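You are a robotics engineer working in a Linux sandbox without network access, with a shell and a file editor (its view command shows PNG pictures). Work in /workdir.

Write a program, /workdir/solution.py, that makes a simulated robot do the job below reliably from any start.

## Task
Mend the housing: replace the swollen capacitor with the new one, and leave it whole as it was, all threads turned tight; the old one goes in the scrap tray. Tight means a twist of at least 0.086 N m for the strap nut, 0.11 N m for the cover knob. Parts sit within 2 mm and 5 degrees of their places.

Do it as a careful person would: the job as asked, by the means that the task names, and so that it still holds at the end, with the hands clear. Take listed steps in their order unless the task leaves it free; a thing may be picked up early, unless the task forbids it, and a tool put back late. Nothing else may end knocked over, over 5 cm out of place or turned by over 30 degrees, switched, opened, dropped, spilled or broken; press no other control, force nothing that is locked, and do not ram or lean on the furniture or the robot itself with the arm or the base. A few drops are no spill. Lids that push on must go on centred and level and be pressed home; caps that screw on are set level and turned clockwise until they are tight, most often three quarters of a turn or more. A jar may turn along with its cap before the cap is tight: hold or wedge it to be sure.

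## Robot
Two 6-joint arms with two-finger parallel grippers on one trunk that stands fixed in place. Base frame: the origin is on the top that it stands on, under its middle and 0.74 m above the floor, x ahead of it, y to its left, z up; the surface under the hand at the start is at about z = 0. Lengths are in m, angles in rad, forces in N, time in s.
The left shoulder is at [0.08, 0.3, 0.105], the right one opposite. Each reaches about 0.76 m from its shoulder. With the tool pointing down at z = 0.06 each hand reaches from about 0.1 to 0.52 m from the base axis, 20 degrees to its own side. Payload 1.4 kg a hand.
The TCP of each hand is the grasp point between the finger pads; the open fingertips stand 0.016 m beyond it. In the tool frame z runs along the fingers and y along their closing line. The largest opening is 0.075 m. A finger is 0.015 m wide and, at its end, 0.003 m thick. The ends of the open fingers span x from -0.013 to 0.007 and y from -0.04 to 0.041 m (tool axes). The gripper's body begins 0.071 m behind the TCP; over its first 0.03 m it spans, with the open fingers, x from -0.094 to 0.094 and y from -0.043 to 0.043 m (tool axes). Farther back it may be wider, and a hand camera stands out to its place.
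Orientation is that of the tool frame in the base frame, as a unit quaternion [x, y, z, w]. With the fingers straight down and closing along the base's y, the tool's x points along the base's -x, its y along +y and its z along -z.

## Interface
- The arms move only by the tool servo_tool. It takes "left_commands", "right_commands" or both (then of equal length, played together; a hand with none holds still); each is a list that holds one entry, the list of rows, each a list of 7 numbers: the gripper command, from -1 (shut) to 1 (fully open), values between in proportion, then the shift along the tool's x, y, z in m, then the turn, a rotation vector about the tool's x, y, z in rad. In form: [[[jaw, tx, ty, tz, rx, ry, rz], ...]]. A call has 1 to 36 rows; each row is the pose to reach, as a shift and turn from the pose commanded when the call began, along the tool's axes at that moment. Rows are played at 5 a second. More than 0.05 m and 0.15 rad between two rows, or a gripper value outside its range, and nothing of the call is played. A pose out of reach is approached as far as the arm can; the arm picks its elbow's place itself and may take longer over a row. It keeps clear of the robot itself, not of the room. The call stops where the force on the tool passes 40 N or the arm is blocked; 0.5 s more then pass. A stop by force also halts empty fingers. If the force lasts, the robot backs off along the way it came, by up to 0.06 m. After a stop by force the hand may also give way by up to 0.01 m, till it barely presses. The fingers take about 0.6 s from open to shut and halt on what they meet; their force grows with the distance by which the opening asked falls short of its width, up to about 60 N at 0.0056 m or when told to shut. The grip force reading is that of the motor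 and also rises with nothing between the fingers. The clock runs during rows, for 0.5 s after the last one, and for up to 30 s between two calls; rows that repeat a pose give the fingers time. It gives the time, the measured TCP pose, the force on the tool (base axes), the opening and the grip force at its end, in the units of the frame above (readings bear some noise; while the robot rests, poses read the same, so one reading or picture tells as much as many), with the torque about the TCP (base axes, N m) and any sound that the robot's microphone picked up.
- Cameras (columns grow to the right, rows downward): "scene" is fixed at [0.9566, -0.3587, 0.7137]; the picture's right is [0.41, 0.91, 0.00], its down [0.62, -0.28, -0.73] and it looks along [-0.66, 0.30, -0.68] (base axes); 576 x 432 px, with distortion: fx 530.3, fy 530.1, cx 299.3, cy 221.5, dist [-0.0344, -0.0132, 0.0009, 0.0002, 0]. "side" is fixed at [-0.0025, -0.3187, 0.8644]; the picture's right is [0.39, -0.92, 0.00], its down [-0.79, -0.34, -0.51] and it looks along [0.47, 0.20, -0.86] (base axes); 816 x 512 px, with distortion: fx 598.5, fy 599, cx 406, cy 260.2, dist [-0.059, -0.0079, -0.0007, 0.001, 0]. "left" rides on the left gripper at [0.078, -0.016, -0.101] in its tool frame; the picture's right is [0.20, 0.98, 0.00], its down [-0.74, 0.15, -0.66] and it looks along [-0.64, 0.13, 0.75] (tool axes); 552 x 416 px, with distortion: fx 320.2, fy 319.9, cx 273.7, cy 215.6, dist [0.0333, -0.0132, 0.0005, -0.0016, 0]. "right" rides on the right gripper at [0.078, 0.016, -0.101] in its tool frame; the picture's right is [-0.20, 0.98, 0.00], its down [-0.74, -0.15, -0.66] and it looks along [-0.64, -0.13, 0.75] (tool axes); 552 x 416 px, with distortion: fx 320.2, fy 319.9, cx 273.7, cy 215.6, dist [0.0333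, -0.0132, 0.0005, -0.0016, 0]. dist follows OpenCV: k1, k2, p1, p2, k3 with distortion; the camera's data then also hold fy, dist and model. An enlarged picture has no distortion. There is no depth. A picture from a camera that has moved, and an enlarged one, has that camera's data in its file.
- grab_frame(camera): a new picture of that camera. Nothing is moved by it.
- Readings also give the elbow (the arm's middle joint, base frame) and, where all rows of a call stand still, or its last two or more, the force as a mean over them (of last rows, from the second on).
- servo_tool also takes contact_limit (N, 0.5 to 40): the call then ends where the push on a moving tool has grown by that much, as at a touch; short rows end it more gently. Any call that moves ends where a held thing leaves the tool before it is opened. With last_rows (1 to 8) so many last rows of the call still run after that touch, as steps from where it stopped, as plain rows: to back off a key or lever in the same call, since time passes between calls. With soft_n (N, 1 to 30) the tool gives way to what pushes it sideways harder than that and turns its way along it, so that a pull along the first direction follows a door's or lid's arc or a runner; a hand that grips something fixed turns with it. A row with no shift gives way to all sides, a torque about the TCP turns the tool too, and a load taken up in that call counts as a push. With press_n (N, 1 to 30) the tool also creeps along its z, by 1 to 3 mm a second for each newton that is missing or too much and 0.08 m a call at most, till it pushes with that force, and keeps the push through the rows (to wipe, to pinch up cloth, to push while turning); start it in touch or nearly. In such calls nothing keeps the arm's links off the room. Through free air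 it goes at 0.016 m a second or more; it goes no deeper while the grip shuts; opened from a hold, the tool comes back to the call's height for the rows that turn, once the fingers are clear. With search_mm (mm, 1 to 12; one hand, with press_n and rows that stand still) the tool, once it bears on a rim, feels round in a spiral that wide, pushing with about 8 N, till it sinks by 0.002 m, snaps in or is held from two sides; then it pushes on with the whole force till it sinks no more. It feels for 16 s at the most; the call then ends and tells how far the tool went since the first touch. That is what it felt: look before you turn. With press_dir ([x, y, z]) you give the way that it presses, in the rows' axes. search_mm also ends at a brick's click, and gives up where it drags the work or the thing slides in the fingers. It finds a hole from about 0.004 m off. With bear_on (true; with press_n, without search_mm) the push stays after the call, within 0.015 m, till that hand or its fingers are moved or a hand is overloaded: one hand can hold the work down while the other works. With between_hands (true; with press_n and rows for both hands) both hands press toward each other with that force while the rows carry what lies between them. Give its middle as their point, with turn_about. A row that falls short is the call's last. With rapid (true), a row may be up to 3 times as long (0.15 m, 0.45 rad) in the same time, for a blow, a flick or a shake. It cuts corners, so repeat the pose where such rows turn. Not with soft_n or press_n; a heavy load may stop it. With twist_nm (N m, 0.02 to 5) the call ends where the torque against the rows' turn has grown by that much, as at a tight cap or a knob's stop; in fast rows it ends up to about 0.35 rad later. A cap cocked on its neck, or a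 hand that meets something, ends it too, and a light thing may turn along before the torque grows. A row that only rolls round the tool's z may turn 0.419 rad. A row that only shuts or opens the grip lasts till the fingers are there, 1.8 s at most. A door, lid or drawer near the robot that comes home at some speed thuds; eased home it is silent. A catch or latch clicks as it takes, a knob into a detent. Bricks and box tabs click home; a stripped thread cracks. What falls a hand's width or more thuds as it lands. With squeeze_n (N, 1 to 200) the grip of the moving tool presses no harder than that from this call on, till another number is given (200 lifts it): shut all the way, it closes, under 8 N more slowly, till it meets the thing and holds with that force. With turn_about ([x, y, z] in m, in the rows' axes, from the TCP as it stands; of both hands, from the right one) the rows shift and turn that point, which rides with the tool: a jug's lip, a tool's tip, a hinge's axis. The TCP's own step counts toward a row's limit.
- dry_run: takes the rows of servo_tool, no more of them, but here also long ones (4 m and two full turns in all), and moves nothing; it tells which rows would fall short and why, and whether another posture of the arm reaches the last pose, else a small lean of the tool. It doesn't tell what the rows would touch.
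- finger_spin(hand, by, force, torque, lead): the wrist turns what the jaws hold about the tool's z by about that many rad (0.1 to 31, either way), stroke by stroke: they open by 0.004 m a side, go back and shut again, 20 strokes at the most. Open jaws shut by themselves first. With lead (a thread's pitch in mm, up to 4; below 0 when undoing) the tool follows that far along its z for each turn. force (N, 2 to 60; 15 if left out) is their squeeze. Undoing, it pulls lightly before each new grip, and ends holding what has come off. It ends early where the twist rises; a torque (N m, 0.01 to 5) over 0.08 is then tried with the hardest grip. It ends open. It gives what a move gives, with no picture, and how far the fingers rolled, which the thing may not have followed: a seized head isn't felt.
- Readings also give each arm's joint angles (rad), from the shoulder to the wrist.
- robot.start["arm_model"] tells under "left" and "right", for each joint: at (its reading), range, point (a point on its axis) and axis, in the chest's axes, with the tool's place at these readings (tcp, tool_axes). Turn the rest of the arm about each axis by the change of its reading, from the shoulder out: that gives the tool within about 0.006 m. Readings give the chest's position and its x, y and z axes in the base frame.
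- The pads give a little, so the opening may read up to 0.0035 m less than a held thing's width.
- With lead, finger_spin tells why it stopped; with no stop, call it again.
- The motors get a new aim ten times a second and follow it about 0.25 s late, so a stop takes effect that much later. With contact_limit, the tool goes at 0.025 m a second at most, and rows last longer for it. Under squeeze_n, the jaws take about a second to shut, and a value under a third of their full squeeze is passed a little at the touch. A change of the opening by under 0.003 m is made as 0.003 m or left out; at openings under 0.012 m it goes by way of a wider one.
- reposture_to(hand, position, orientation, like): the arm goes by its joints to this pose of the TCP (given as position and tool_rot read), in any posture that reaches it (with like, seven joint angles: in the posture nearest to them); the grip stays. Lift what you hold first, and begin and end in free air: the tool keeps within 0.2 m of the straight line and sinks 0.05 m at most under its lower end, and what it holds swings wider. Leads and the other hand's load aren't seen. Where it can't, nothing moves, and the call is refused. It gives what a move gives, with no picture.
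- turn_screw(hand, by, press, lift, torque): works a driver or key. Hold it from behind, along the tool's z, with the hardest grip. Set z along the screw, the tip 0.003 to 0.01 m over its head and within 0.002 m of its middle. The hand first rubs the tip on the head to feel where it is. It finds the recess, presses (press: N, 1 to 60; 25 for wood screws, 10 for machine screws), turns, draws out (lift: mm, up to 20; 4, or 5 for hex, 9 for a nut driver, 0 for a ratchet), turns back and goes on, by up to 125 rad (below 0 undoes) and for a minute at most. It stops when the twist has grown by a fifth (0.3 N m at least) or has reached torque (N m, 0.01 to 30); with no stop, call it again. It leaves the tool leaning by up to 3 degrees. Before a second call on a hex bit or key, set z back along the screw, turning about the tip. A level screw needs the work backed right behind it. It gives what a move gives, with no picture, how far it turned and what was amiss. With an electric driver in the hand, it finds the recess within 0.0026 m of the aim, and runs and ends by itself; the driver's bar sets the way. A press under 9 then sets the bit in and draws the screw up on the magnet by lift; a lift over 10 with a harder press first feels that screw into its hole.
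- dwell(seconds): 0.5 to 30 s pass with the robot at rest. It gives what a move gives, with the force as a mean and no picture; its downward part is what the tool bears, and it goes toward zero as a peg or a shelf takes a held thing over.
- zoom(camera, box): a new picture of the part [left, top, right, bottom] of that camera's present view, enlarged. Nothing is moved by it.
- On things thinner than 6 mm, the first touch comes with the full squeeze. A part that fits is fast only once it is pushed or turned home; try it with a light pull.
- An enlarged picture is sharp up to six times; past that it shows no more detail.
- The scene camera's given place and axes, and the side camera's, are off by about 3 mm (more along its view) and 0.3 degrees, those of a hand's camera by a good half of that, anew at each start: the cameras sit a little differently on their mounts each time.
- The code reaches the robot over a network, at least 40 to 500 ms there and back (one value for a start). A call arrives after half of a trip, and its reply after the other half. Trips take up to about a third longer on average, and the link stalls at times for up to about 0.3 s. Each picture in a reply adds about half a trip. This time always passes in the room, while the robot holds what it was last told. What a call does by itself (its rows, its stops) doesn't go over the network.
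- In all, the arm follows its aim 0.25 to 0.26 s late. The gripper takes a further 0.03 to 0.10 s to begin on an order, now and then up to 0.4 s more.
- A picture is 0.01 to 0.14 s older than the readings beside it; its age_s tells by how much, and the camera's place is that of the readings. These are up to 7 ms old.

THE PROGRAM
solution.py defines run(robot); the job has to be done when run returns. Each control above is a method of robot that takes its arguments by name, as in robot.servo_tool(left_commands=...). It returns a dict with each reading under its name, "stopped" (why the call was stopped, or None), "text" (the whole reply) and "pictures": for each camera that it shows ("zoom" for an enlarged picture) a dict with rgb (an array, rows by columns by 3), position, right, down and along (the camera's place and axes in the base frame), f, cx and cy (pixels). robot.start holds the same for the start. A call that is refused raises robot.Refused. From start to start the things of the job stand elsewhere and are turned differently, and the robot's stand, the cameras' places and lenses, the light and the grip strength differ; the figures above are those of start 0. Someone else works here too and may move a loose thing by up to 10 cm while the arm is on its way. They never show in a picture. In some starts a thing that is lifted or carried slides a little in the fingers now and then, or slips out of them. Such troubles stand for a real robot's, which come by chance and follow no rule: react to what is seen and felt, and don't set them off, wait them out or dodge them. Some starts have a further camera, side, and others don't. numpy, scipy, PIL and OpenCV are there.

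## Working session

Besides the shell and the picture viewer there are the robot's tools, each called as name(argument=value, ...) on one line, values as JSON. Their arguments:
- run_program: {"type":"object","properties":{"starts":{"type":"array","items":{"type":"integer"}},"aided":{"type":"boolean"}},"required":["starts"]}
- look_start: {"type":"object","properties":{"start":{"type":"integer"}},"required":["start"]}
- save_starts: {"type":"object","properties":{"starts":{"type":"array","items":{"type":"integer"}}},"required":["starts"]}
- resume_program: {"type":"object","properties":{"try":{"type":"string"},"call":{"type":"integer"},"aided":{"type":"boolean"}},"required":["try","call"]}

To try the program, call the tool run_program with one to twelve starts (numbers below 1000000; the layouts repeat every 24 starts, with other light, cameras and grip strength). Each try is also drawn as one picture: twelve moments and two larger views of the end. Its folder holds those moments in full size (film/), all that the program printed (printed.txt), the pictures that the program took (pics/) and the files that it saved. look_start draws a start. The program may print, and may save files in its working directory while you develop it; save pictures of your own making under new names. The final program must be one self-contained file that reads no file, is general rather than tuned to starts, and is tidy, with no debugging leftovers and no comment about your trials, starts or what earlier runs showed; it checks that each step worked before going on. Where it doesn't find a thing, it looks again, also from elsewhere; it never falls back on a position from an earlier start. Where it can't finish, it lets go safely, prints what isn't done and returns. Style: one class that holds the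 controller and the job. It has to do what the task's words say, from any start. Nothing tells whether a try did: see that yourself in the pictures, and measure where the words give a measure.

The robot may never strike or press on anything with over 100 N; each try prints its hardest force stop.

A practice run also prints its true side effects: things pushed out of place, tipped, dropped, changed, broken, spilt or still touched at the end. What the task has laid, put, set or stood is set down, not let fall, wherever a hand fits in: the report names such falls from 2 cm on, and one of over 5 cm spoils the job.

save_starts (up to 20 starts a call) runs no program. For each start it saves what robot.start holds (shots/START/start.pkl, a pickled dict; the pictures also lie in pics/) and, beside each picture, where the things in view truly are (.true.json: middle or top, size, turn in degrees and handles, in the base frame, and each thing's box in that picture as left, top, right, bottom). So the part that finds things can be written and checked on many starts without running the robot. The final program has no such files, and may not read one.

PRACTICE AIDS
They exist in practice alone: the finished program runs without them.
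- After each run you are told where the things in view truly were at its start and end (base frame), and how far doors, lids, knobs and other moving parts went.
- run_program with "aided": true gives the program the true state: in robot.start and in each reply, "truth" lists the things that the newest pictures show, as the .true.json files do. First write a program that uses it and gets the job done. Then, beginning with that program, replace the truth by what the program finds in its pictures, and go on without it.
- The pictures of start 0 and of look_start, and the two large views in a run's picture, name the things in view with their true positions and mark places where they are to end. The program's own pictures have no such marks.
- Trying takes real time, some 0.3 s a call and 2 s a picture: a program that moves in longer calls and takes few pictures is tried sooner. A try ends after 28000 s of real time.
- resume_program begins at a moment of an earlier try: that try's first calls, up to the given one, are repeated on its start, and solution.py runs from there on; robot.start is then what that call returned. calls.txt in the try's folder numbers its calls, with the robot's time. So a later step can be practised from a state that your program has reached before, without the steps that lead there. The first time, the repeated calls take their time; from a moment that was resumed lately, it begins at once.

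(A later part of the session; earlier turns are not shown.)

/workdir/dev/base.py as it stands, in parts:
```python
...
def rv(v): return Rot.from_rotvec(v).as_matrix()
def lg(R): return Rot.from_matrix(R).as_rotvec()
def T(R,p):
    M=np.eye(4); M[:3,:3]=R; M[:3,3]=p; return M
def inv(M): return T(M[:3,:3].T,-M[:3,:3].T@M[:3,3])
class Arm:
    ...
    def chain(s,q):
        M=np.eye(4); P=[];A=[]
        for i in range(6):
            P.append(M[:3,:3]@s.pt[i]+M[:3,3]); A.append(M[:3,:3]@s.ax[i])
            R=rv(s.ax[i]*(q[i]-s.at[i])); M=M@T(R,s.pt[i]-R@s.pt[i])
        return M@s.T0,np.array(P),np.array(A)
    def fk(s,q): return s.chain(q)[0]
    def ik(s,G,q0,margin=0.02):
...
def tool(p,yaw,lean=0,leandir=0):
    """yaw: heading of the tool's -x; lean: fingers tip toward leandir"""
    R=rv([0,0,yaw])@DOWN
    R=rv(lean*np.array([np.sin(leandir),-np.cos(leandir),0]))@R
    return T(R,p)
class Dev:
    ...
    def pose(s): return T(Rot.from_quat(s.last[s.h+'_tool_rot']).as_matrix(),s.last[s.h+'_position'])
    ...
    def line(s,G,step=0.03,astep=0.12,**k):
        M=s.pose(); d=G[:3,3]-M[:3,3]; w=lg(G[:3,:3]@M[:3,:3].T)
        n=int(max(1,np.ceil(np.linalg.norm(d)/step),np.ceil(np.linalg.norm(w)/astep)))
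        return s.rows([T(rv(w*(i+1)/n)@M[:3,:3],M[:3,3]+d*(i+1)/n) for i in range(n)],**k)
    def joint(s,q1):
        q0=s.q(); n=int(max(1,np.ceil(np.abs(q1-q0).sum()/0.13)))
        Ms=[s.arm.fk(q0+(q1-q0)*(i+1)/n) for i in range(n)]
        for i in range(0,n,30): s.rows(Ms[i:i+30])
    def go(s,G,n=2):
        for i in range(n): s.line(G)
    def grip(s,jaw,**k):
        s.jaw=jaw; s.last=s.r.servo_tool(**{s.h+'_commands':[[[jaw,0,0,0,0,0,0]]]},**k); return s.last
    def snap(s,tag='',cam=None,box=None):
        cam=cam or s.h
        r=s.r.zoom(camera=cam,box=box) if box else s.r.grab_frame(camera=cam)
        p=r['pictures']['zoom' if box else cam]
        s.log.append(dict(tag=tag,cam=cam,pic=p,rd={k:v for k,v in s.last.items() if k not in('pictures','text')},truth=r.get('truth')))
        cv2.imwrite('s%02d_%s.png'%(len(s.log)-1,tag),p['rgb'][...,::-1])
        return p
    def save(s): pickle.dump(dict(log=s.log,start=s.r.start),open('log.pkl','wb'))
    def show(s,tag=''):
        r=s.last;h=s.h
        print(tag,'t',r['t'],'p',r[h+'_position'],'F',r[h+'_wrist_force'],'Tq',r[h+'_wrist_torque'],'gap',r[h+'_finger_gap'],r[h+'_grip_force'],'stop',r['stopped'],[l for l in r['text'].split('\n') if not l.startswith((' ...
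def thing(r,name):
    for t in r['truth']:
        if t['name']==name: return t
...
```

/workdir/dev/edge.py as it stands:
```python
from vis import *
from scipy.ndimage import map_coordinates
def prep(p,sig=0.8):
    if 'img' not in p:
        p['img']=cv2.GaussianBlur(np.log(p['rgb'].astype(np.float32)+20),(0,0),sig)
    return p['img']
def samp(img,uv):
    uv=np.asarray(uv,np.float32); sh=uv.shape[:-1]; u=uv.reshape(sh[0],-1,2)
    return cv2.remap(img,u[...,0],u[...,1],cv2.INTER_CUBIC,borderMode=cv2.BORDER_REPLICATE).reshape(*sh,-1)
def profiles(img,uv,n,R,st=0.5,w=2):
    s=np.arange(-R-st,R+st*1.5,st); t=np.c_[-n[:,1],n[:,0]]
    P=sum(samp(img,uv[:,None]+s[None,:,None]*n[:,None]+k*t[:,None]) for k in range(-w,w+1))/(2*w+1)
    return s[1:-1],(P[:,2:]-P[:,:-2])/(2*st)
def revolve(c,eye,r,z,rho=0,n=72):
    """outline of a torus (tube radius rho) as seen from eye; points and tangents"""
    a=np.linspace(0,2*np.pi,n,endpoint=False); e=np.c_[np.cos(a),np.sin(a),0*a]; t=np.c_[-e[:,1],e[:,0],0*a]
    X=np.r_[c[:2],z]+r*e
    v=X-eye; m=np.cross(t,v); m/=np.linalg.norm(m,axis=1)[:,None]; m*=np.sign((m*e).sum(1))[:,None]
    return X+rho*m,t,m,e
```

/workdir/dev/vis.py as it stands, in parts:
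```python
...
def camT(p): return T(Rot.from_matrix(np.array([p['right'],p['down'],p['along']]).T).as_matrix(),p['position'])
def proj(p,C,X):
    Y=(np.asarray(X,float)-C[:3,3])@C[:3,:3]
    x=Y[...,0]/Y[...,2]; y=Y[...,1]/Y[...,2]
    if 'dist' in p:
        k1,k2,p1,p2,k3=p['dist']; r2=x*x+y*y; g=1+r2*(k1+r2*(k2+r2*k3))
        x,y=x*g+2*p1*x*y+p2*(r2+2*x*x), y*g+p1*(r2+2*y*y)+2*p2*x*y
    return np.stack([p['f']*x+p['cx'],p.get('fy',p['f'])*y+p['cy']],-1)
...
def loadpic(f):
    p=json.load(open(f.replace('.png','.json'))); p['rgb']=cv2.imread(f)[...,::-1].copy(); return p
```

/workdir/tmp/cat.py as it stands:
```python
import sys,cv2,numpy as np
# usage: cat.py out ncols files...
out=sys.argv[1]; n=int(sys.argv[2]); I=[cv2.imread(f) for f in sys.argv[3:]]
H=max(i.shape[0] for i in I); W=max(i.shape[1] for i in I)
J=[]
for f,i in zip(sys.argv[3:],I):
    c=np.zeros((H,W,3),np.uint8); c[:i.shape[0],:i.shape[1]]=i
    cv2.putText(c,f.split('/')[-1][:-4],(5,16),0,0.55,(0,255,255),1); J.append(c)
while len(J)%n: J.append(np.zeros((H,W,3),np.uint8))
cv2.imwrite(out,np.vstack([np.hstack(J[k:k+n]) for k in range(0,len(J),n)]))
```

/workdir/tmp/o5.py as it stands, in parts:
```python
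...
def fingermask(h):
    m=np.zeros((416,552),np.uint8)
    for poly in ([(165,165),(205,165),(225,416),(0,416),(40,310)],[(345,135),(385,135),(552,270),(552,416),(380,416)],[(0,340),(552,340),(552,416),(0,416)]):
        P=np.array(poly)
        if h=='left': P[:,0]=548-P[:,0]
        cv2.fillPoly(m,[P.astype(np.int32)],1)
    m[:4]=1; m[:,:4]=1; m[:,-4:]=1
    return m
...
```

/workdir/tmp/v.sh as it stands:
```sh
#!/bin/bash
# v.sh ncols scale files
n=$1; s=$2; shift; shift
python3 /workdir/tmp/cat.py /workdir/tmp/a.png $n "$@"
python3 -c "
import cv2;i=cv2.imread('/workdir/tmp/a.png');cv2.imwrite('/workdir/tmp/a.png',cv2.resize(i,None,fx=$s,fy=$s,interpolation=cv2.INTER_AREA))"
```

View /workdir/tmp/a.png

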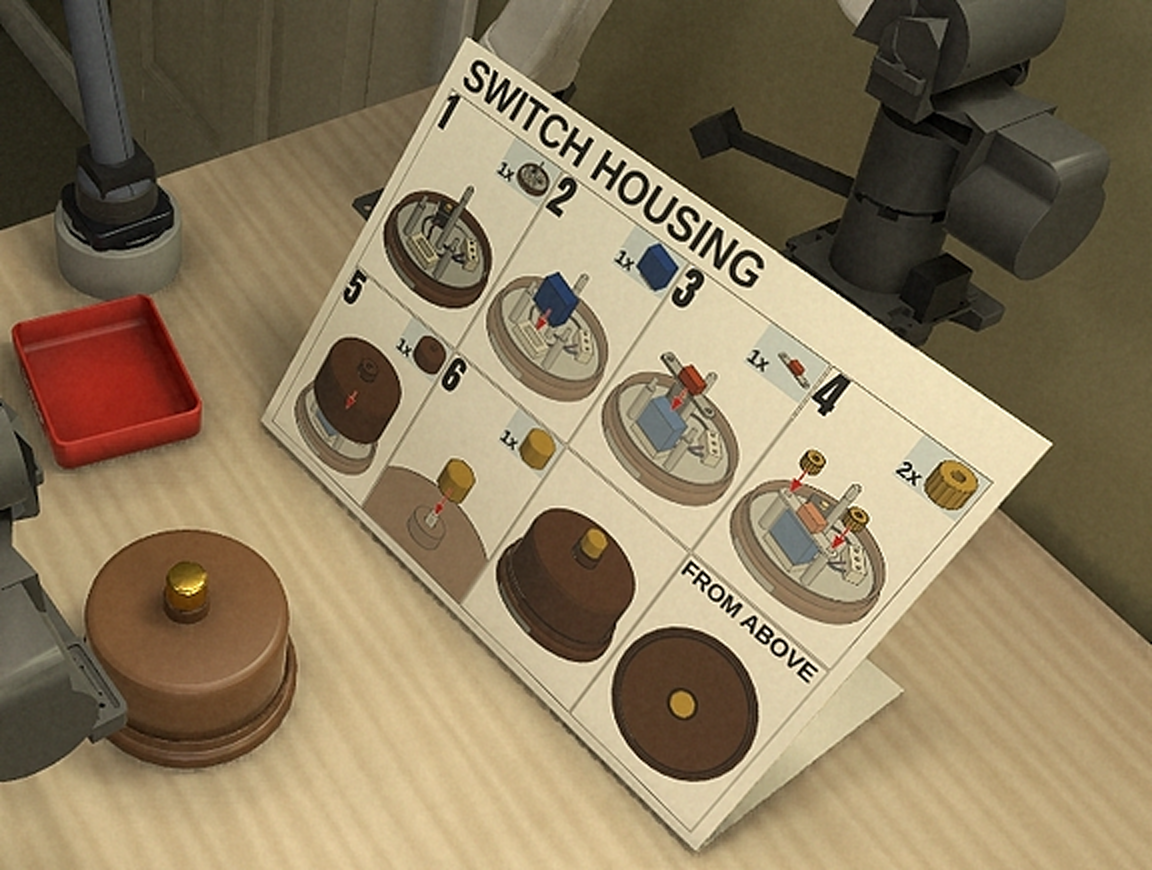

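```bash
cd /workdir; cat > tmp/o7.py <<'E'
import sys; sys.path.insert(0,'dev'); sys.path.insert(0,'tmp')
from edge import *
from o5 import fingermask
p=loadpic('runs/003_start16/pics/001_zoom.png'); C=camT(p)
uv=(np.array([(261,423),(697,851),(1052,443),(467,39)])+.5)/2-.5
def LT(x): return T(rv([0,0,x[2]])@rv([x[3],0,0]),[x[0],x[1],0.001])
cor=lambda hh:np.array([[-.21,0,0],[.21,0,0],[.21,hh,0],[-.21,hh,0]])
ap=lambda M,X:X@M[:3,:3].T+M[:3,3]
r=least_squares(lambda x:(proj(p,C,ap(LT(x),cor(x[4])))-uv).ravel(),[.42,.04,.14,1.1,.3]); print(r.x,np.degrees(r.x[2:4]),r.fun)
hh=0.297
S=1000; Hm=cv2.getPerspectiveTransform(np.float32([[0,0],[420,0],[420,297],[0,297]]),np.float32(uv))
tex=cv2.warpPerspective(cv2.cvtColor(p['rgb'],cv2.COLOR_RGB2GRAY).astype(np.float32),Hm,(420,297),flags=cv2.INTER_CUBIC|cv2.WARP_INVERSE_MAP)
gx,gy=np.meshgrid(np.arange(420)/1000-.21,np.arange(297)/1000); G=np.stack([gx,gy,0*gx],-1)
pts=cv2.goodFeaturesToTrack(cv2.GaussianBlur(tex,(0,0),1.5),250,0.01,12)[:,0].astype(int)
pts=pts[(pts[:,0]>16)&(pts[:,0]<404)&(pts[:,1]>16)&(pts[:,1]<281)]
res={}
for run,h,c,yaw in (('008_start16','right',[.406,.135],8),('008_start40','right',[.406,.135],8),('008_start64','right',[.406,.135],8),('008_start4','left',[.464,-.147],168)):
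    lg_=pickle.load(open(f'runs/{run}/log.pkl','rb')); yaw=np.radians(yaw); mask=fingermask(h)
    ML=LT([c[0]+0.0955*np.sin(yaw),c[1]-0.0955*np.cos(yaw),yaw,np.arcsin(0.2635/0.297)])
    out=[]
    for l in lg_['log']:
        q=l['pic']; C0=inv(ML)@camT(q); g=cv2.cvtColor(q['rgb'],cv2.COLOR_RGB2GRAY).astype(np.float32); x=np.zeros(6)
        mv=lambda x:C0@T(rv(x[3:]),x[:3])
        for R in (22,8,3,3):
            U=proj(q,mv(x),G).astype(np.float32); W=cv2.remap(g,U[...,0],U[...,1],cv2.INTER_CUBIC)
            bad=cv2.remap(mask,U[...,0],U[...,1],cv2.INTER_NEAREST,borderValue=1)
            Wp=cv2.copyMakeBorder(W,R,R,R,R,cv2.BORDER_REPLICATE); X=[];Y=[]
            for u,v in pts:
                k=14 if R>10 else 10
                if bad[v-k:v+k+1,u-k:u+k+1].any(): continue
                m=cv2.matchTemplate(Wp[v-k:v+k+1+2*R,u-k:u+k+1+2*R],tex[v-k:v+k+1,u-k:u+k+1],cv2.TM_CCOEFF_NORMED)
                _,b,_,(i,j)=cv2.minMaxLoc(m)
                if b<0.75 or not(0<i<2*R and 0<j<2*R): continue
                di=.5*(m[j,i-1]-m[j,i+1])/(m[j,i-1]-2*b+m[j,i+1]); dj=.5*(m[j-1,i]-m[j+1,i])/(m[j-1,i]-2*b+m[j+1,i])
                X.append(G[v,u]); Y.append(G[v,u]+np.array([i+di-R,j+dj-R,0])/1000)
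            if len(X)<12: break
            X=np.array(X); U=proj(q,mv(x),np.array(Y))
            f=least_squares(lambda x:np.r_[(proj(q,mv(x),X)-U).ravel(),x/np.array([.03]*3+[.2]*3)],x,loss='cauchy',f_scale=R/5); x=f.x
        else:
            out.append(dict(rd=l['rd'],C0=camT(q),C=ML@mv(x),info=f.jac.T@f.jac/0.2**2,n=len(X),rms=np.median(np.abs(f.fun)),X=X,U=U,p={k:v for k,v in q.items() if k!='rgb'}))
    print(run,len(out),np.median([o['rms'] for o in out]),np.median([o['n'] for o in out]))
    res[run]=dict(views=out,h=h,start={k:v for k,v in lg_['start'].items() if k!='pictures'},ML=ML)
pickle.dump(res,open('tmp/leaf.pkl','wb'))
for o in res['008_start16']['views'][::3]:
    M=T(Rot.from_quat(o['rd']['right_tool_rot']).as_matrix(),o['rd']['right_position']); D=o['C']@inv(o['C0'])
    print(np.round(o['rd']['right_joint angles'],2)[J],o['n'],np.round((D@M-M)[:3,3]*1000,1),np.round(np.degrees(lg(D[:3,:3])),2))
E
time python3 tmp/o7.py
```

```text
[0.4196 0.0428 0.1419 1.0475 0.303 ] [ 8.1316 60.0151] [ 0.4254  0.6767 -0.1342 -0.1078 -0.2965 -0.2249  0.1586  0.0486]
008_start16 33 0.15612659211350888 67.0
008_start40 36 0.1728361283229205 59.0
008_start64 35 0.14673959197139652 68.0
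008_start4 38 0.11008188741624281 68.5
[ 0.5   0.3   1.23  1.26  1.41 -0.15] 17 [  1.7  -5.5 -16.6] [ 0.56 -1.35  2.85]
[ 0.83  0.15  1.47  1.44  1.61 -1.49] 17 [  3.5  -4.2 -13.5] [ 1.46 -0.08  3.92]
[ 0.04 -0.18  1.64  1.27  1.19 -1.83] 67 [ -1.2  -0.6 -10.9] [-1.22 -1.15  3.05]
[ 0.24 -0.09  1.48  1.02  1.19 -1.44] 72 [ -3.2  -4.1 -12.6] [-1.46 -1.66  1.39]
[ 0.34  0.04  1.75  0.76  0.92 -1.34] 90 [  1.3  -1.9 -11.4] [-0.32 -2.35  2.31]
[ 0.36 -0.14  1.8   0.77  0.99 -0.99] 97 [  0.8  -2.7 -12.3] [-0.5  -2.36  1.87]
[-0.02 -0.36  1.84  1.18  1.2  -0.72] 17 [ -4.7  -0.9 -18.6] [-0.51 -1.35  2.06]
[ 0.39 -0.07  1.66  1.03  1.44 -0.39] 16 [ -0.2  -1.9 -16.5] [-0.37 -1.11  2.73]
[ 0.84 -0.39  1.76  1.32  1.13 -0.3 ] 56 [  4.4  -4.2 -17.1] [ 1.43 -2.87  2.47]
[ 0.69 -0.03  1.86  0.96  1.66 -1.96] 13 [ 1.7  1.9 -9.2] [-1.28 -0.23  3.85]
[ 0.24  0.19  1.09  1.4   1.   -1.61] 99 [ -0.8  -5.1 -12.5] [-0.44 -2.06  2.13]
real	0m12.417s
user	0m12.128s
sys	0m1.140s
```

```bash
cd /workdir; sed -i 's/297/303/g; s/np.arcsin(0.2635\/0.303)/np.radians(60)/' tmp/o7.py; python3 tmp/o7.py | head -5; cat > tmp/o8.py <<'E'
import sys; sys.path.insert(0,'dev')
from edge import *
res=pickle.load(open('tmp/leaf.pkl','rb'))
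def grav(a,q):
    M,P,A=a.chain(q)
    coms=[(1,(P[1]+P[2])/2,1.2),(2,(P[2]+P[3])/2,0.9),(3,(P[3]+P[4])/2,0.4),(4,(P[4]+P[5])/2,0.35),(5,P[5]+0.03*M[:3,2],0.6)]
    return np.array([sum(A[j]@np.cross(c-P[j],[0,0,-9.81*m]) for k,c,m in coms if k>=j) for j in range(6)])
for run,d in res.items():
    h=d['h']; a=Arm(d['start'],h); V=[v for v in d['views'] if v['n']>=25]
    for v in V:
        v['q']=np.array(v['rd'][h+'_joint angles'])[J]; v['M']=T(Rot.from_quat(v['rd'][h+'_tool_rot']).as_matrix(),v['rd'][h+'_position']); v['g']=grav(a,v['q'])
    E0=inv(V[0]['M'])@V[0]['C0']
    for name,use in (('off',[]),('off+flex',[0]),('off+flex+scale',[0,1]),('off+flex+handrot',[0,2]),('off+flex+base',[0,3]),('off+flex+sin',[0,4])):
        def pred(x,v):
            dq=x[:6].copy()
            if 0 in use: dq+=x[16:22]*v['g']*0.1
            if 1 in use: dq+=x[22:28]*(v['q']-a.at)
            if 4 in use: dq+=x[22:28]*np.sin(v['q']-a.at)+x[31:37]*(np.cos(v['q']-a.at)-1)
            return a.fk(v['q']+dq)@inv(a.fk(v['q']))@v['C0']@T(rv(x[28:31]*(2 in use)),E0[:3,:3].T@x[6:9])
        def leaf(x): return d['ML']@T(rv(x[12:15]),x[9:12])
        def f(x):
            r=[]
            for v in V:
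                Cl=inv(d['ML'])@v['C']; D=inv(leaf(x)@Cl)@pred(x,v); e=np.r_[D[:3,3],lg(D[:3,:3])]
                cov=np.linalg.inv(v['info'])+np.diag([.0004**2]*3+[.002**2]*3)
                r.append(np.linalg.solve(np.linalg.cholesky(cov),e))
            sig=np.r_[[.1]*6,[.003]*3,[.001]*3,[.004]*3,1,[.3]*6,[.1]*6,[.1]*3,[.1]*6]
            if 3 in use: sig[9:15]=.1
            return np.r_[np.concatenate(r),x/sig]
        s=least_squares(f,np.zeros(37),loss='soft_l1',f_scale=2); x=s.x
        E=[]
        for v in V:
            D=inv(leaf(x)@inv(d['ML'])@v['C']@inv(E0))@pred(x,v)@inv(E0); E.append(np.r_[D[:3,3]*1000,np.degrees(lg(D[:3,:3]))])
        print(run,name,len(V),'cost %.0f'%s.cost,'rms',np.round(np.std(E,0),2))
        if name in('off+flex','off+flex+scale','off+flex+handrot'): print('    off',np.round(np.degrees(x[:6]),2),'eye',np.round(x[6:9]*1000,1),'leaf',np.round(x[9:12]*1000,1),np.round(np.degrees(x[12:15]),2),'flex deg/Nm',np.round(np.degrees(x[16:22]*.1),2),np.round(x[22:28],3),np.round(np.degrees(x[28:31]),2))
E
time python3 tmp/o8.py
```

```text
[0.4196 0.0428 0.1419 1.0475 0.303 ] [ 8.1316 60.0151] [ 0.4254  0.6767 -0.1342 -0.1078 -0.2965 -0.2249  0.1586  0.0486]
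008_start16 29 0.10037710837312375 65.0
008_start40 31 0.12273131518577429 56.0
008_start64 30 0.10091663179330368 66.0
008_start4 40 0.046056222929770574 68.0
008_start16 off 26 cost 141 rms [1.04 0.95 0.86 0.2  0.2  0.17]
008_start16 off+flex 26 cost 129 rms [1.   0.96 0.78 0.16 0.21 0.16]
    off [ 0.6   0.83 -1.82  0.89  0.86 -4.02] eye [-0.  -0.2  1.3] leaf [-1.9 -0.5  1.2] [-0.34  0.3  -0.46] flex deg/Nm [ 0.    0.03  0.25 -0.04  0.81  0.  ] [0. 0. 0. 0. 0. 0.] [0. 0. 0.]
008_start16 off+flex+scale 26 cost 120 rms [0.99 0.98 0.71 0.17 0.19 0.16]
    off [ 0.71  2.25 -3.41  0.61  0.85 -4.15] eye [-0.1 -0.2  1.4] leaf [-1.2 -0.8  0.6] [-0.36  0.32 -0.44] flex deg/Nm [ 0.   -0.12  0.54  0.52  1.53 -0.  ] [-0.004  0.019  0.003  0.012  0.003 -0.002] [0. 0. 0.]
008_start16 off+flex+handrot 26 cost 123 rms [0.99 0.94 0.76 0.14 0.21 0.16]
    off [ 0.6   0.84 -1.56  0.86  0.89 -3.71] eye [ 0.2 -0.7  1.4] leaf [-1.7 -0.2  1.2] [-0.28  0.24 -0.38] flex deg/Nm [-0.    0.03  0.2   0.05  0.74 -0.  ] [-0. -0.  0. -0. -0.  0.] [-0.13  0.11 -0.36]
008_start16 off+flex+base 26 cost 120 rms [0.99 0.95 0.78 0.16 0.2  0.15]
008_start16 off+flex+sin 26 cost 118 rms [1.   0.99 0.7  0.16 0.19 0.16]
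008_start40 off 28 cost 160 rms [1.08 1.13 1.01 0.23 0.2  0.19]
008_start40 off+flex 28 cost 141 rms [1.   1.14 0.85 0.2  0.23 0.17]
    off [ 0.59  0.59 -1.59  0.65  0.86 -3.85] eye [ 0.6 -2.5 -1.7] leaf [-0.6 -0.3  0.5] [-0.33  0.32 -0.48] flex deg/Nm [-0.    0.04  0.24  0.14  0.87 -0.  ] [0. 0. 0. 0. 0. 0.] [0. 0. 0.]
008_start40 off+flex+scale 28 cost 132 rms [0.98 1.15 0.78 0.21 0.2  0.16]
    off [ 0.66  2.93 -4.16  0.46  0.85 -3.91] eye [ 0.6 -2.5 -1.3] leaf [-0.1 -0.4  0. ] [-0.33  0.32 -0.48] flex deg/Nm [ 0.   -0.23  0.72  0.79  0.65 -0.  ] [-0.002  0.034  0.003  0.015 -0.003 -0.001] [0. 0. 0.]
008_start40 off+flex+handrot 28 cost 116 rms [0.98 1.13 0.79 0.16 0.2  0.16]
    off [ 0.62  0.59 -1.05  0.67  0.88 -4.54] eye [ 0.9 -0.4 -1.7] leaf [-0.5  0.1  0.7] [-0.25  0.22 -0.27] flex deg/Nm [0.   0.03 0.14 0.26 0.79 0.  ] [ 0. -0. -0. -0. -0. -0.] [-0.21 -0.66  0.2 ]
008_start40 off+flex+base 28 cost 136 rms [1.   1.14 0.85 0.2  0.22 0.16]
008_start40 off+flex+sin 28 cost 130 rms [0.98 1.17 0.78 0.2  0.2  0.16]
008_start64 off 27 cost 135 rms [0.97 0.84 0.93 0.19 0.18 0.18]
008_start64 off+flex 27 cost 120 rms [0.91 0.85 0.84 0.16 0.21 0.16]
    off [ 0.52  0.66 -1.68  0.87  0.9  -4.03] eye [-2.4 -1.5  1.3] leaf [-0.9  0.1  1.1] [-0.26  0.3  -0.41] flex deg/Nm [0.   0.04 0.24 0.07 0.76 0.  ] [0. 0. 0. 0. 0. 0.] [0. 0. 0.]
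008_start64 off+flex+scale 27 cost 112 rms [0.9  0.87 0.79 0.17 0.18 0.16]
    off [ 0.62  1.93 -3.06  0.52  0.89 -4.12] eye [-2.5 -1.4  1.4] leaf [-0.4 -0.3  0.4] [-0.26  0.31 -0.37] flex deg/Nm [ 0.   -0.1   0.5   0.72  1.19  0.  ] [-0.003  0.018  0.004  0.013  0.002 -0.001] [0. 0. 0.]
008_start64 off+flex+handrot 27 cost 114 rms [0.89 0.85 0.8  0.15 0.2  0.16]
    off [ 0.53  0.64 -1.46  0.89  0.84 -4.14] eye [-2.4 -1.1  1.2] leaf [-0.9  0.1  1.1] [-0.26  0.25 -0.32] flex deg/Nm [-0.    0.04  0.2   0.09  0.74  0.  ] [-0. -0.  0. -0. -0. -0.] [ 0.01 -0.18 -0.08]
008_start64 off+flex+base 27 cost 115 rms [0.92 0.85 0.83 0.16 0.2  0.16]
008_start64 off+flex+sin 27 cost 110 rms [0.9  0.89 0.78 0.17 0.18 0.16]
008_start4 off 37 cost 192 rms [0.73 0.71 1.05 0.18 0.14 0.16]
008_start4 off+flex 37 cost 156 rms [0.71 0.75 0.79 0.15 0.13 0.13]
    off [-0.21  0.31 -0.5   1.94  0.31  0.64] eye [ 0.7  1.7 -1.5] leaf [10.8 -4.  -0.1] [-0.37 -0.13  1.16] flex deg/Nm [0.   0.07 0.16 0.24 1.13 0.  ] [0. 0. 0. 0. 0. 0.] [0. 0. 0.]
008_start4 off+flex+scale 37 cost 140 rms [0.71 0.75 0.71 0.13 0.12 0.13]
    off [-0.27 -0.52  0.05  1.25  0.3   0.65] eye [ 0.5  1.7 -1.1] leaf [ 9.4 -5.1 -0.5] [-0.3   0.01  1.19] flex deg/Nm [ 0.    0.19  0.09  0.97  0.22 -0.  ] [-0.001 -0.01   0.006  0.013 -0.005 -0.001] [0. 0. 0.]
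008_start4 off+flex+handrot 37 cost 138 rms [0.72 0.74 0.8  0.11 0.13 0.12]
    off [-0.11  0.32 -0.53  2.04  0.34 -0.2 ] eye [ 0.6 -0.2 -1.4] leaf [10.4 -2.6 -0. ] [-0.37 -0.09  0.92] flex deg/Nm [0.   0.06 0.14 0.25 1.13 0.  ] [-0. -0. -0. -0.  0.  0.] [-0.17  0.66 -0.48]
008_start4 off+flex+base 37 cost 118 rms [0.67 0.76 0.75 0.15 0.12 0.13]
008_start4 off+flex+sin 37 cost 137 rms [0.71 0.76 0.69 0.12 0.13 0.13]
real	1m45.703s
user	1m45.190s
sys	0m0.077s
```

```bash
cd /workdir; cat > tmp/o9.py <<'E'
import sys; sys.path.insert(0,'dev')
from edge import *
res=pickle.load(open('tmp/leaf.pkl','rb'))
src=open('tmp/o8.py').read(); exec(src[src.index('def grav'):src.index('for run')])
for run,d in res.items():
    h=d['h']; a=Arm(d['start'],h); V=[v for v in d['views'] if v['n']>=25]
    L=pickle.load(open(f'runs/{run}/log.pkl','rb'))['log']; ts=[l['rd']['t'] for l in L]; Q=np.array([l['rd'][h+'_joint angles'] for l in L])[:,J]
    for v in V:
        v['q']=np.array(v['rd'][h+'_joint angles'])[J]; v['M']=T(Rot.from_quat(v['rd'][h+'_tool_rot']).as_matrix(),v['rd'][h+'_position']); v['g']=grav(a,v['q'])
        i=ts.index(v['rd']['t']); v['dq']=v['q']-(Q[i-1] if i else a.at)
        M,P,A=a.chain(v['q']); v['Jm']=np.vstack([np.cross(A,M[:3,3]-P).T,A.T]); v['tau']=v['Jm'].T@np.r_[v['rd'][h+'_wrist_force'],v['rd'][h+'_wrist_torque']]
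    E0=inv(V[0]['M'])@V[0]['C0']
    for name,feat in (('none',lambda v:0*v['q']),('dir',lambda v:np.tanh(v['dq']/0.01)),('tau',lambda v:v['tau']),('signg',lambda v:np.tanh(v['g']/0.05))):
        def pred(x,v):
            dq=x[:6]+x[16:22]*v['g']*0.1+x[22:28]*feat(v)
            return a.fk(v['q']+dq)@inv(a.fk(v['q']))@v['C0']@T(rv(x[28:31]),E0[:3,:3].T@x[6:9])
        def leaf(x): return d['ML']@T(rv(x[12:15]),x[9:12])
        def f(x):
            r=[]
            for v in V:
                Cl=inv(d['ML'])@v['C']; D=inv(leaf(x)@Cl)@pred(x,v); e=np.r_[D[:3,3],lg(D[:3,:3])]
                cov=np.linalg.inv(v['info'])+np.diag([.0003**2]*3+[.001**2]*3)
                r.append(np.linalg.solve(np.linalg.cholesky(cov),e))
            sig=np.r_[[.1]*6,[.003]*3,[.01]*3,[.01]*3,1,[.3]*6,[.02]*6,[.003]*3]
            return np.r_[np.concatenate(r),x/sig]
        x=np.zeros(31)
        for it in range(2):
            r=f(x); Jm=np.array([(f(x+1e-6*e)-r)/1e-6 for e in np.eye(31)]).T; x-=np.linalg.lstsq(Jm,r,rcond=None)[0]
        E=[];JE=[]
        for v in V:
            A_=leaf(x)@inv(d['ML'])@v['C']@inv(E0); B_=pred(x,v)@inv(E0); D=inv(A_)@B_; E.append(np.r_[D[:3,3]*1000,np.degrees(lg(D[:3,:3]))])
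            JE.append(np.degrees(np.linalg.solve(v['Jm'],np.r_[(A_-B_)[:3,3],lg(A_[:3,:3]@B_[:3,:3].T)])))
        print(run,name,len(V),'cost %.0f'%(f(x)**2).sum(),'rms',np.round(np.std(E,0),2),'joint',np.round(np.std(JE,0),2),'coef',np.round(np.degrees(x[22:28]),2))
        if name=='dir': print('    off',np.round(np.degrees(x[:6]),2),'eye',np.round(x[6:9]*1000,1),'leaf',np.round(x[9:12]*1000,1),np.round(np.degrees(x[12:15]),2),'flex deg/Nm',np.round(np.degrees(x[16:22]*.1),2))
E
time python3 tmp/o9.py
```

```text
008_start16 none 26 cost 530 rms [1.06 0.95 0.85 0.15 0.21 0.15] joint [0.27 0.3  0.58 0.44 0.3  0.24] coef [0. 0. 0. 0. 0. 0.]
008_start16 dir 26 cost 298 rms [0.75 0.83 0.79 0.15 0.18 0.12] joint [0.2  0.33 0.6  0.45 0.28 0.23] coef [-0.14  0.02  0.01 -0.01 -0.05 -0.03]
    off [ 0.62  0.71 -0.73  0.64  0.79 -3.89] eye [0.4 0.4 0.9] leaf [-3.7 -1.3  0.8] [-0.18  0.33 -0.64] flex deg/Nm [ 0.    0.04  0.09  0.18  0.94 -0.  ]
008_start16 tau 26 cost 507 rms [1.06 0.97 0.82 0.14 0.21 0.14] joint [0.28 0.3  0.57 0.42 0.31 0.24] coef [ 0.31 -0.03  0.05 -0.13 -0.36  0.38]
008_start16 signg 26 cost 523 rms [1.08 0.94 0.86 0.15 0.2  0.15] joint [0.27 0.31 0.58 0.44 0.3  0.24] coef [ 0.    0.02 -0.04  0.03  0.11 -0.  ]
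008_start40 none 28 cost 485 rms [1.07 1.14 0.87 0.16 0.2  0.15] joint [0.29 0.35 0.61 0.45 0.3  0.28] coef [ 0. -0. -0.  0.  0.  0.]
008_start40 dir 28 cost 329 rms [0.86 1.1  0.86 0.16 0.19 0.14] joint [0.24 0.37 0.62 0.46 0.29 0.29] coef [-0.12  0.02  0.02  0.01 -0.03 -0.03]
    off [ 0.63  0.42 -0.45  0.54  0.82 -3.81] eye [ 1.3 -1.4 -2.2] leaf [-1.9 -0.1  0.9] [-0.13  0.23 -0.43] flex deg/Nm [-0.    0.04  0.06  0.34  0.96  0.  ]
008_start40 tau 28 cost 475 rms [1.08 1.15 0.87 0.16 0.19 0.16] joint [0.29 0.35 0.61 0.45 0.3  0.28] coef [ 0.12 -0.02 -0.06  0.12 -0.12  0.17]
008_start40 signg 28 cost 481 rms [1.08 1.14 0.88 0.16 0.2  0.16] joint [0.29 0.36 0.61 0.45 0.3  0.28] coef [ 0.    0.02 -0.03  0.03  0.09 -0.  ]
008_start64 none 27 cost 497 rms [1.   0.86 0.87 0.15 0.2  0.15] joint [0.25 0.31 0.6  0.46 0.28 0.22] coef [ 0. -0.  0. -0.  0.  0.]
008_start64 dir 27 cost 301 rms [0.67 0.81 0.85 0.16 0.19 0.13] joint [0.19 0.33 0.61 0.48 0.27 0.22] coef [-0.13  0.01  0.    0.   -0.03 -0.05]
    off [ 0.58  0.6  -0.97  0.72  0.78 -3.87] eye [-2.1 -0.8  0.7] leaf [-2.5 -0.6  0.7] [-0.16  0.3  -0.57] flex deg/Nm [-0.    0.04  0.14  0.2   1.07  0.  ]
008_start64 tau 27 cost 469 rms [0.97 0.85 0.87 0.15 0.19 0.14] joint [0.24 0.31 0.58 0.46 0.27 0.22] coef [ 0.11  0.08 -0.02  0.01 -0.35  1.19]
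008_start64 signg 27 cost 488 rms [1.01 0.85 0.88 0.15 0.2  0.15] joint [0.25 0.32 0.6  0.46 0.29 0.22] coef [-0.    0.02 -0.04  0.03  0.14  0.02]
008_start4 none 37 cost 516 rms [0.73 0.79 0.8  0.11 0.12 0.12] joint [0.19 0.21 0.44 0.36 0.17 0.24] coef [0. 0. 0. 0. 0. 0.]
008_start4 dir 37 cost 315 rms [0.66 0.65 0.75 0.09 0.1  0.08] joint [0.16 0.2  0.43 0.34 0.17 0.22] coef [-0.11 -0.02  0.02  0.01  0.   -0.02]
    off [ 0.05  0.37 -0.05  1.88  0.33  0.58] eye [ 0.8  1.6 -0.7] leaf [12.1 -4.3 -2.7] [-0.39 -0.4   1.07] flex deg/Nm [-0.    0.07  0.08  0.4   1.53  0.  ]
008_start4 tau 37 cost 476 rms [0.72 0.75 0.78 0.11 0.12 0.11] joint [0.18 0.21 0.44 0.35 0.18 0.24] coef [ 0.23  0.01 -0.08  0.04 -0.02  0.39]
008_start4 signg 37 cost 507 rms [0.72 0.8  0.78 0.11 0.12 0.12] joint [0.2  0.22 0.45 0.36 0.17 0.24] coef [0.   0.01 0.   0.08 0.12 0.01]
real	0m9.205s
user	0m9.047s
sys	0m0.196s
```

```bash
cd /workdir; cat > dev/exp5.py <<'E'
def run(robot):
    H=np.array(thing(robot.start,'brown switch housing')['centre']); H[2]=0
    h='right' if H[1]<0 else 'left'; sg=1 if h=='right' else -1
    D=Dev(robot,h); a=D.arm
    M=D.pose(); M[2,3]=0.148; D.line(M)
    G=tool([H[0]+0.11,-sg*0.21,0.13],sg*0.6,0.0,0); q,e=a.ik(G,D.q()); print(e); D.joint(q)
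    G[2,3]=0.035; D.go(G)
    for jaw in (1,0.6,0.2,-0.2,-0.6,-1):
        D.grip(jaw,squeeze_n=10); D.last=robot.dwell(seconds=0.5); D.snap('f'); D.snap('z',box=[138,104,414,312]); print(D.last[h+'_finger_gap'])
    D.save()
E
cat dev/base.py dev/exp5.py > solution.py
```

```text
(no output)
```

run_program(starts=[4,18], aided=true)

```text
start 4: the program ran to its end; ended at 24 s after 28 calls; force stops 0; side effects: none; picture: runs/009_start4/film.png
truly, at the start (base frame, m): brown switch housing middle [0.337, 0.157, 0.049], turned -173.0 degrees; housing cover middle [0.337, 0.157, 0.052], turned -173.0 degrees; new capacitor middle [0.192, 0.096, 0.021], turned -38.0 degrees; cover knob middle [0.337, 0.157, 0.097], turned -173.0 degrees; scrap top [0.648, 0.101, 0.004], turned -180.0 degrees; switch housing leaflet middle [0.464, -0.147, 0.133], turned 168.0 degrees; spares board middle [0.147, 0.115, 0.01], turned -168.0 degrees; scrap tray middle [0.648, 0.101, 0.015], turned -180.0 degrees
truly, at the end (base frame, m): brown switch housing middle [0.337, 0.157, 0.049], turned -173.0 degrees; housing cover middle [0.337, 0.157, 0.052], turned -173.0 degrees; new capacitor middle [0.192, 0.096, 0.021], turned -38.0 degrees; cover knob middle [0.337, 0.157, 0.097], turned -173.0 degrees; scrap top [0.648, 0.101, 0.004], turned -180.0 degrees; switch housing leaflet middle [0.464, -0.147, 0.133], turned 168.0 degrees; scrap tray middle [0.648, 0.101, 0.015], turned -180.0 degrees; spares board middle [0.147, 0.115, 0.01], turned -168.0 degrees; motor cover board middle [0.66, -0.07, -0.198], turned 180.0 degrees
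0.030338406648175192
0.075
0.0601
0.044
0.031
0.0161
0.0

start 18: the program ran to its end; ended at 30 s after 28 calls; force stops 0; side effects: none; picture: runs/009_start18/film.png
truly, at the start (base frame, m): brown switch housing middle [0.365, -0.094, 0.049], turned -37.0 degrees; housing cover middle [0.365, -0.094, 0.052], turned -37.0 degrees; new capacitor middle [0.678, -0.113, 0.021], turned -176.0 degrees; cover knob middle [0.365, -0.094, 0.097], turned -37.0 degrees; scrap top [0.154, -0.111, 0.004], turned -13.0 degrees; switch housing leaflet middle [0.45, 0.132, 0.133], turned -4.0 degrees; spares board middle [0.616, -0.086, 0.01], turned 19.0 degrees; scrap tray middle [0.154, -0.111, 0.015], turned -13.0 degrees
truly, at the end (base frame, m): brown switch housing middle [0.365, -0.094, 0.049], turned -37.0 degrees; housing cover middle [0.365, -0.094, 0.052], turned -37.0 degrees; new capacitor middle [0.678, -0.113, 0.021], turned -176.0 degrees; cover knob middle [0.365, -0.094, 0.097], turned -37.0 degrees; scrap top [0.154, -0.111, 0.004], turned -13.0 degrees; switch housing leaflet middle [0.45, 0.132, 0.133], turned -4.0 degrees; spares board middle [0.616, -0.086, 0.01], turned 19.0 degrees; scrap tray middle [0.154, -0.111, 0.015], turned -13.0 degrees
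0.09475579955495282
0.075
0.0591
0.0443
0.0293
0.0143
0.0
```

```bash
cd /workdir; tmp/v.sh 4 0.8 runs/009_start4/s{00,01,07,11}_*.png runs/009_start18/s{00,01,07,11}_*.png
```

```text
(no output)
```

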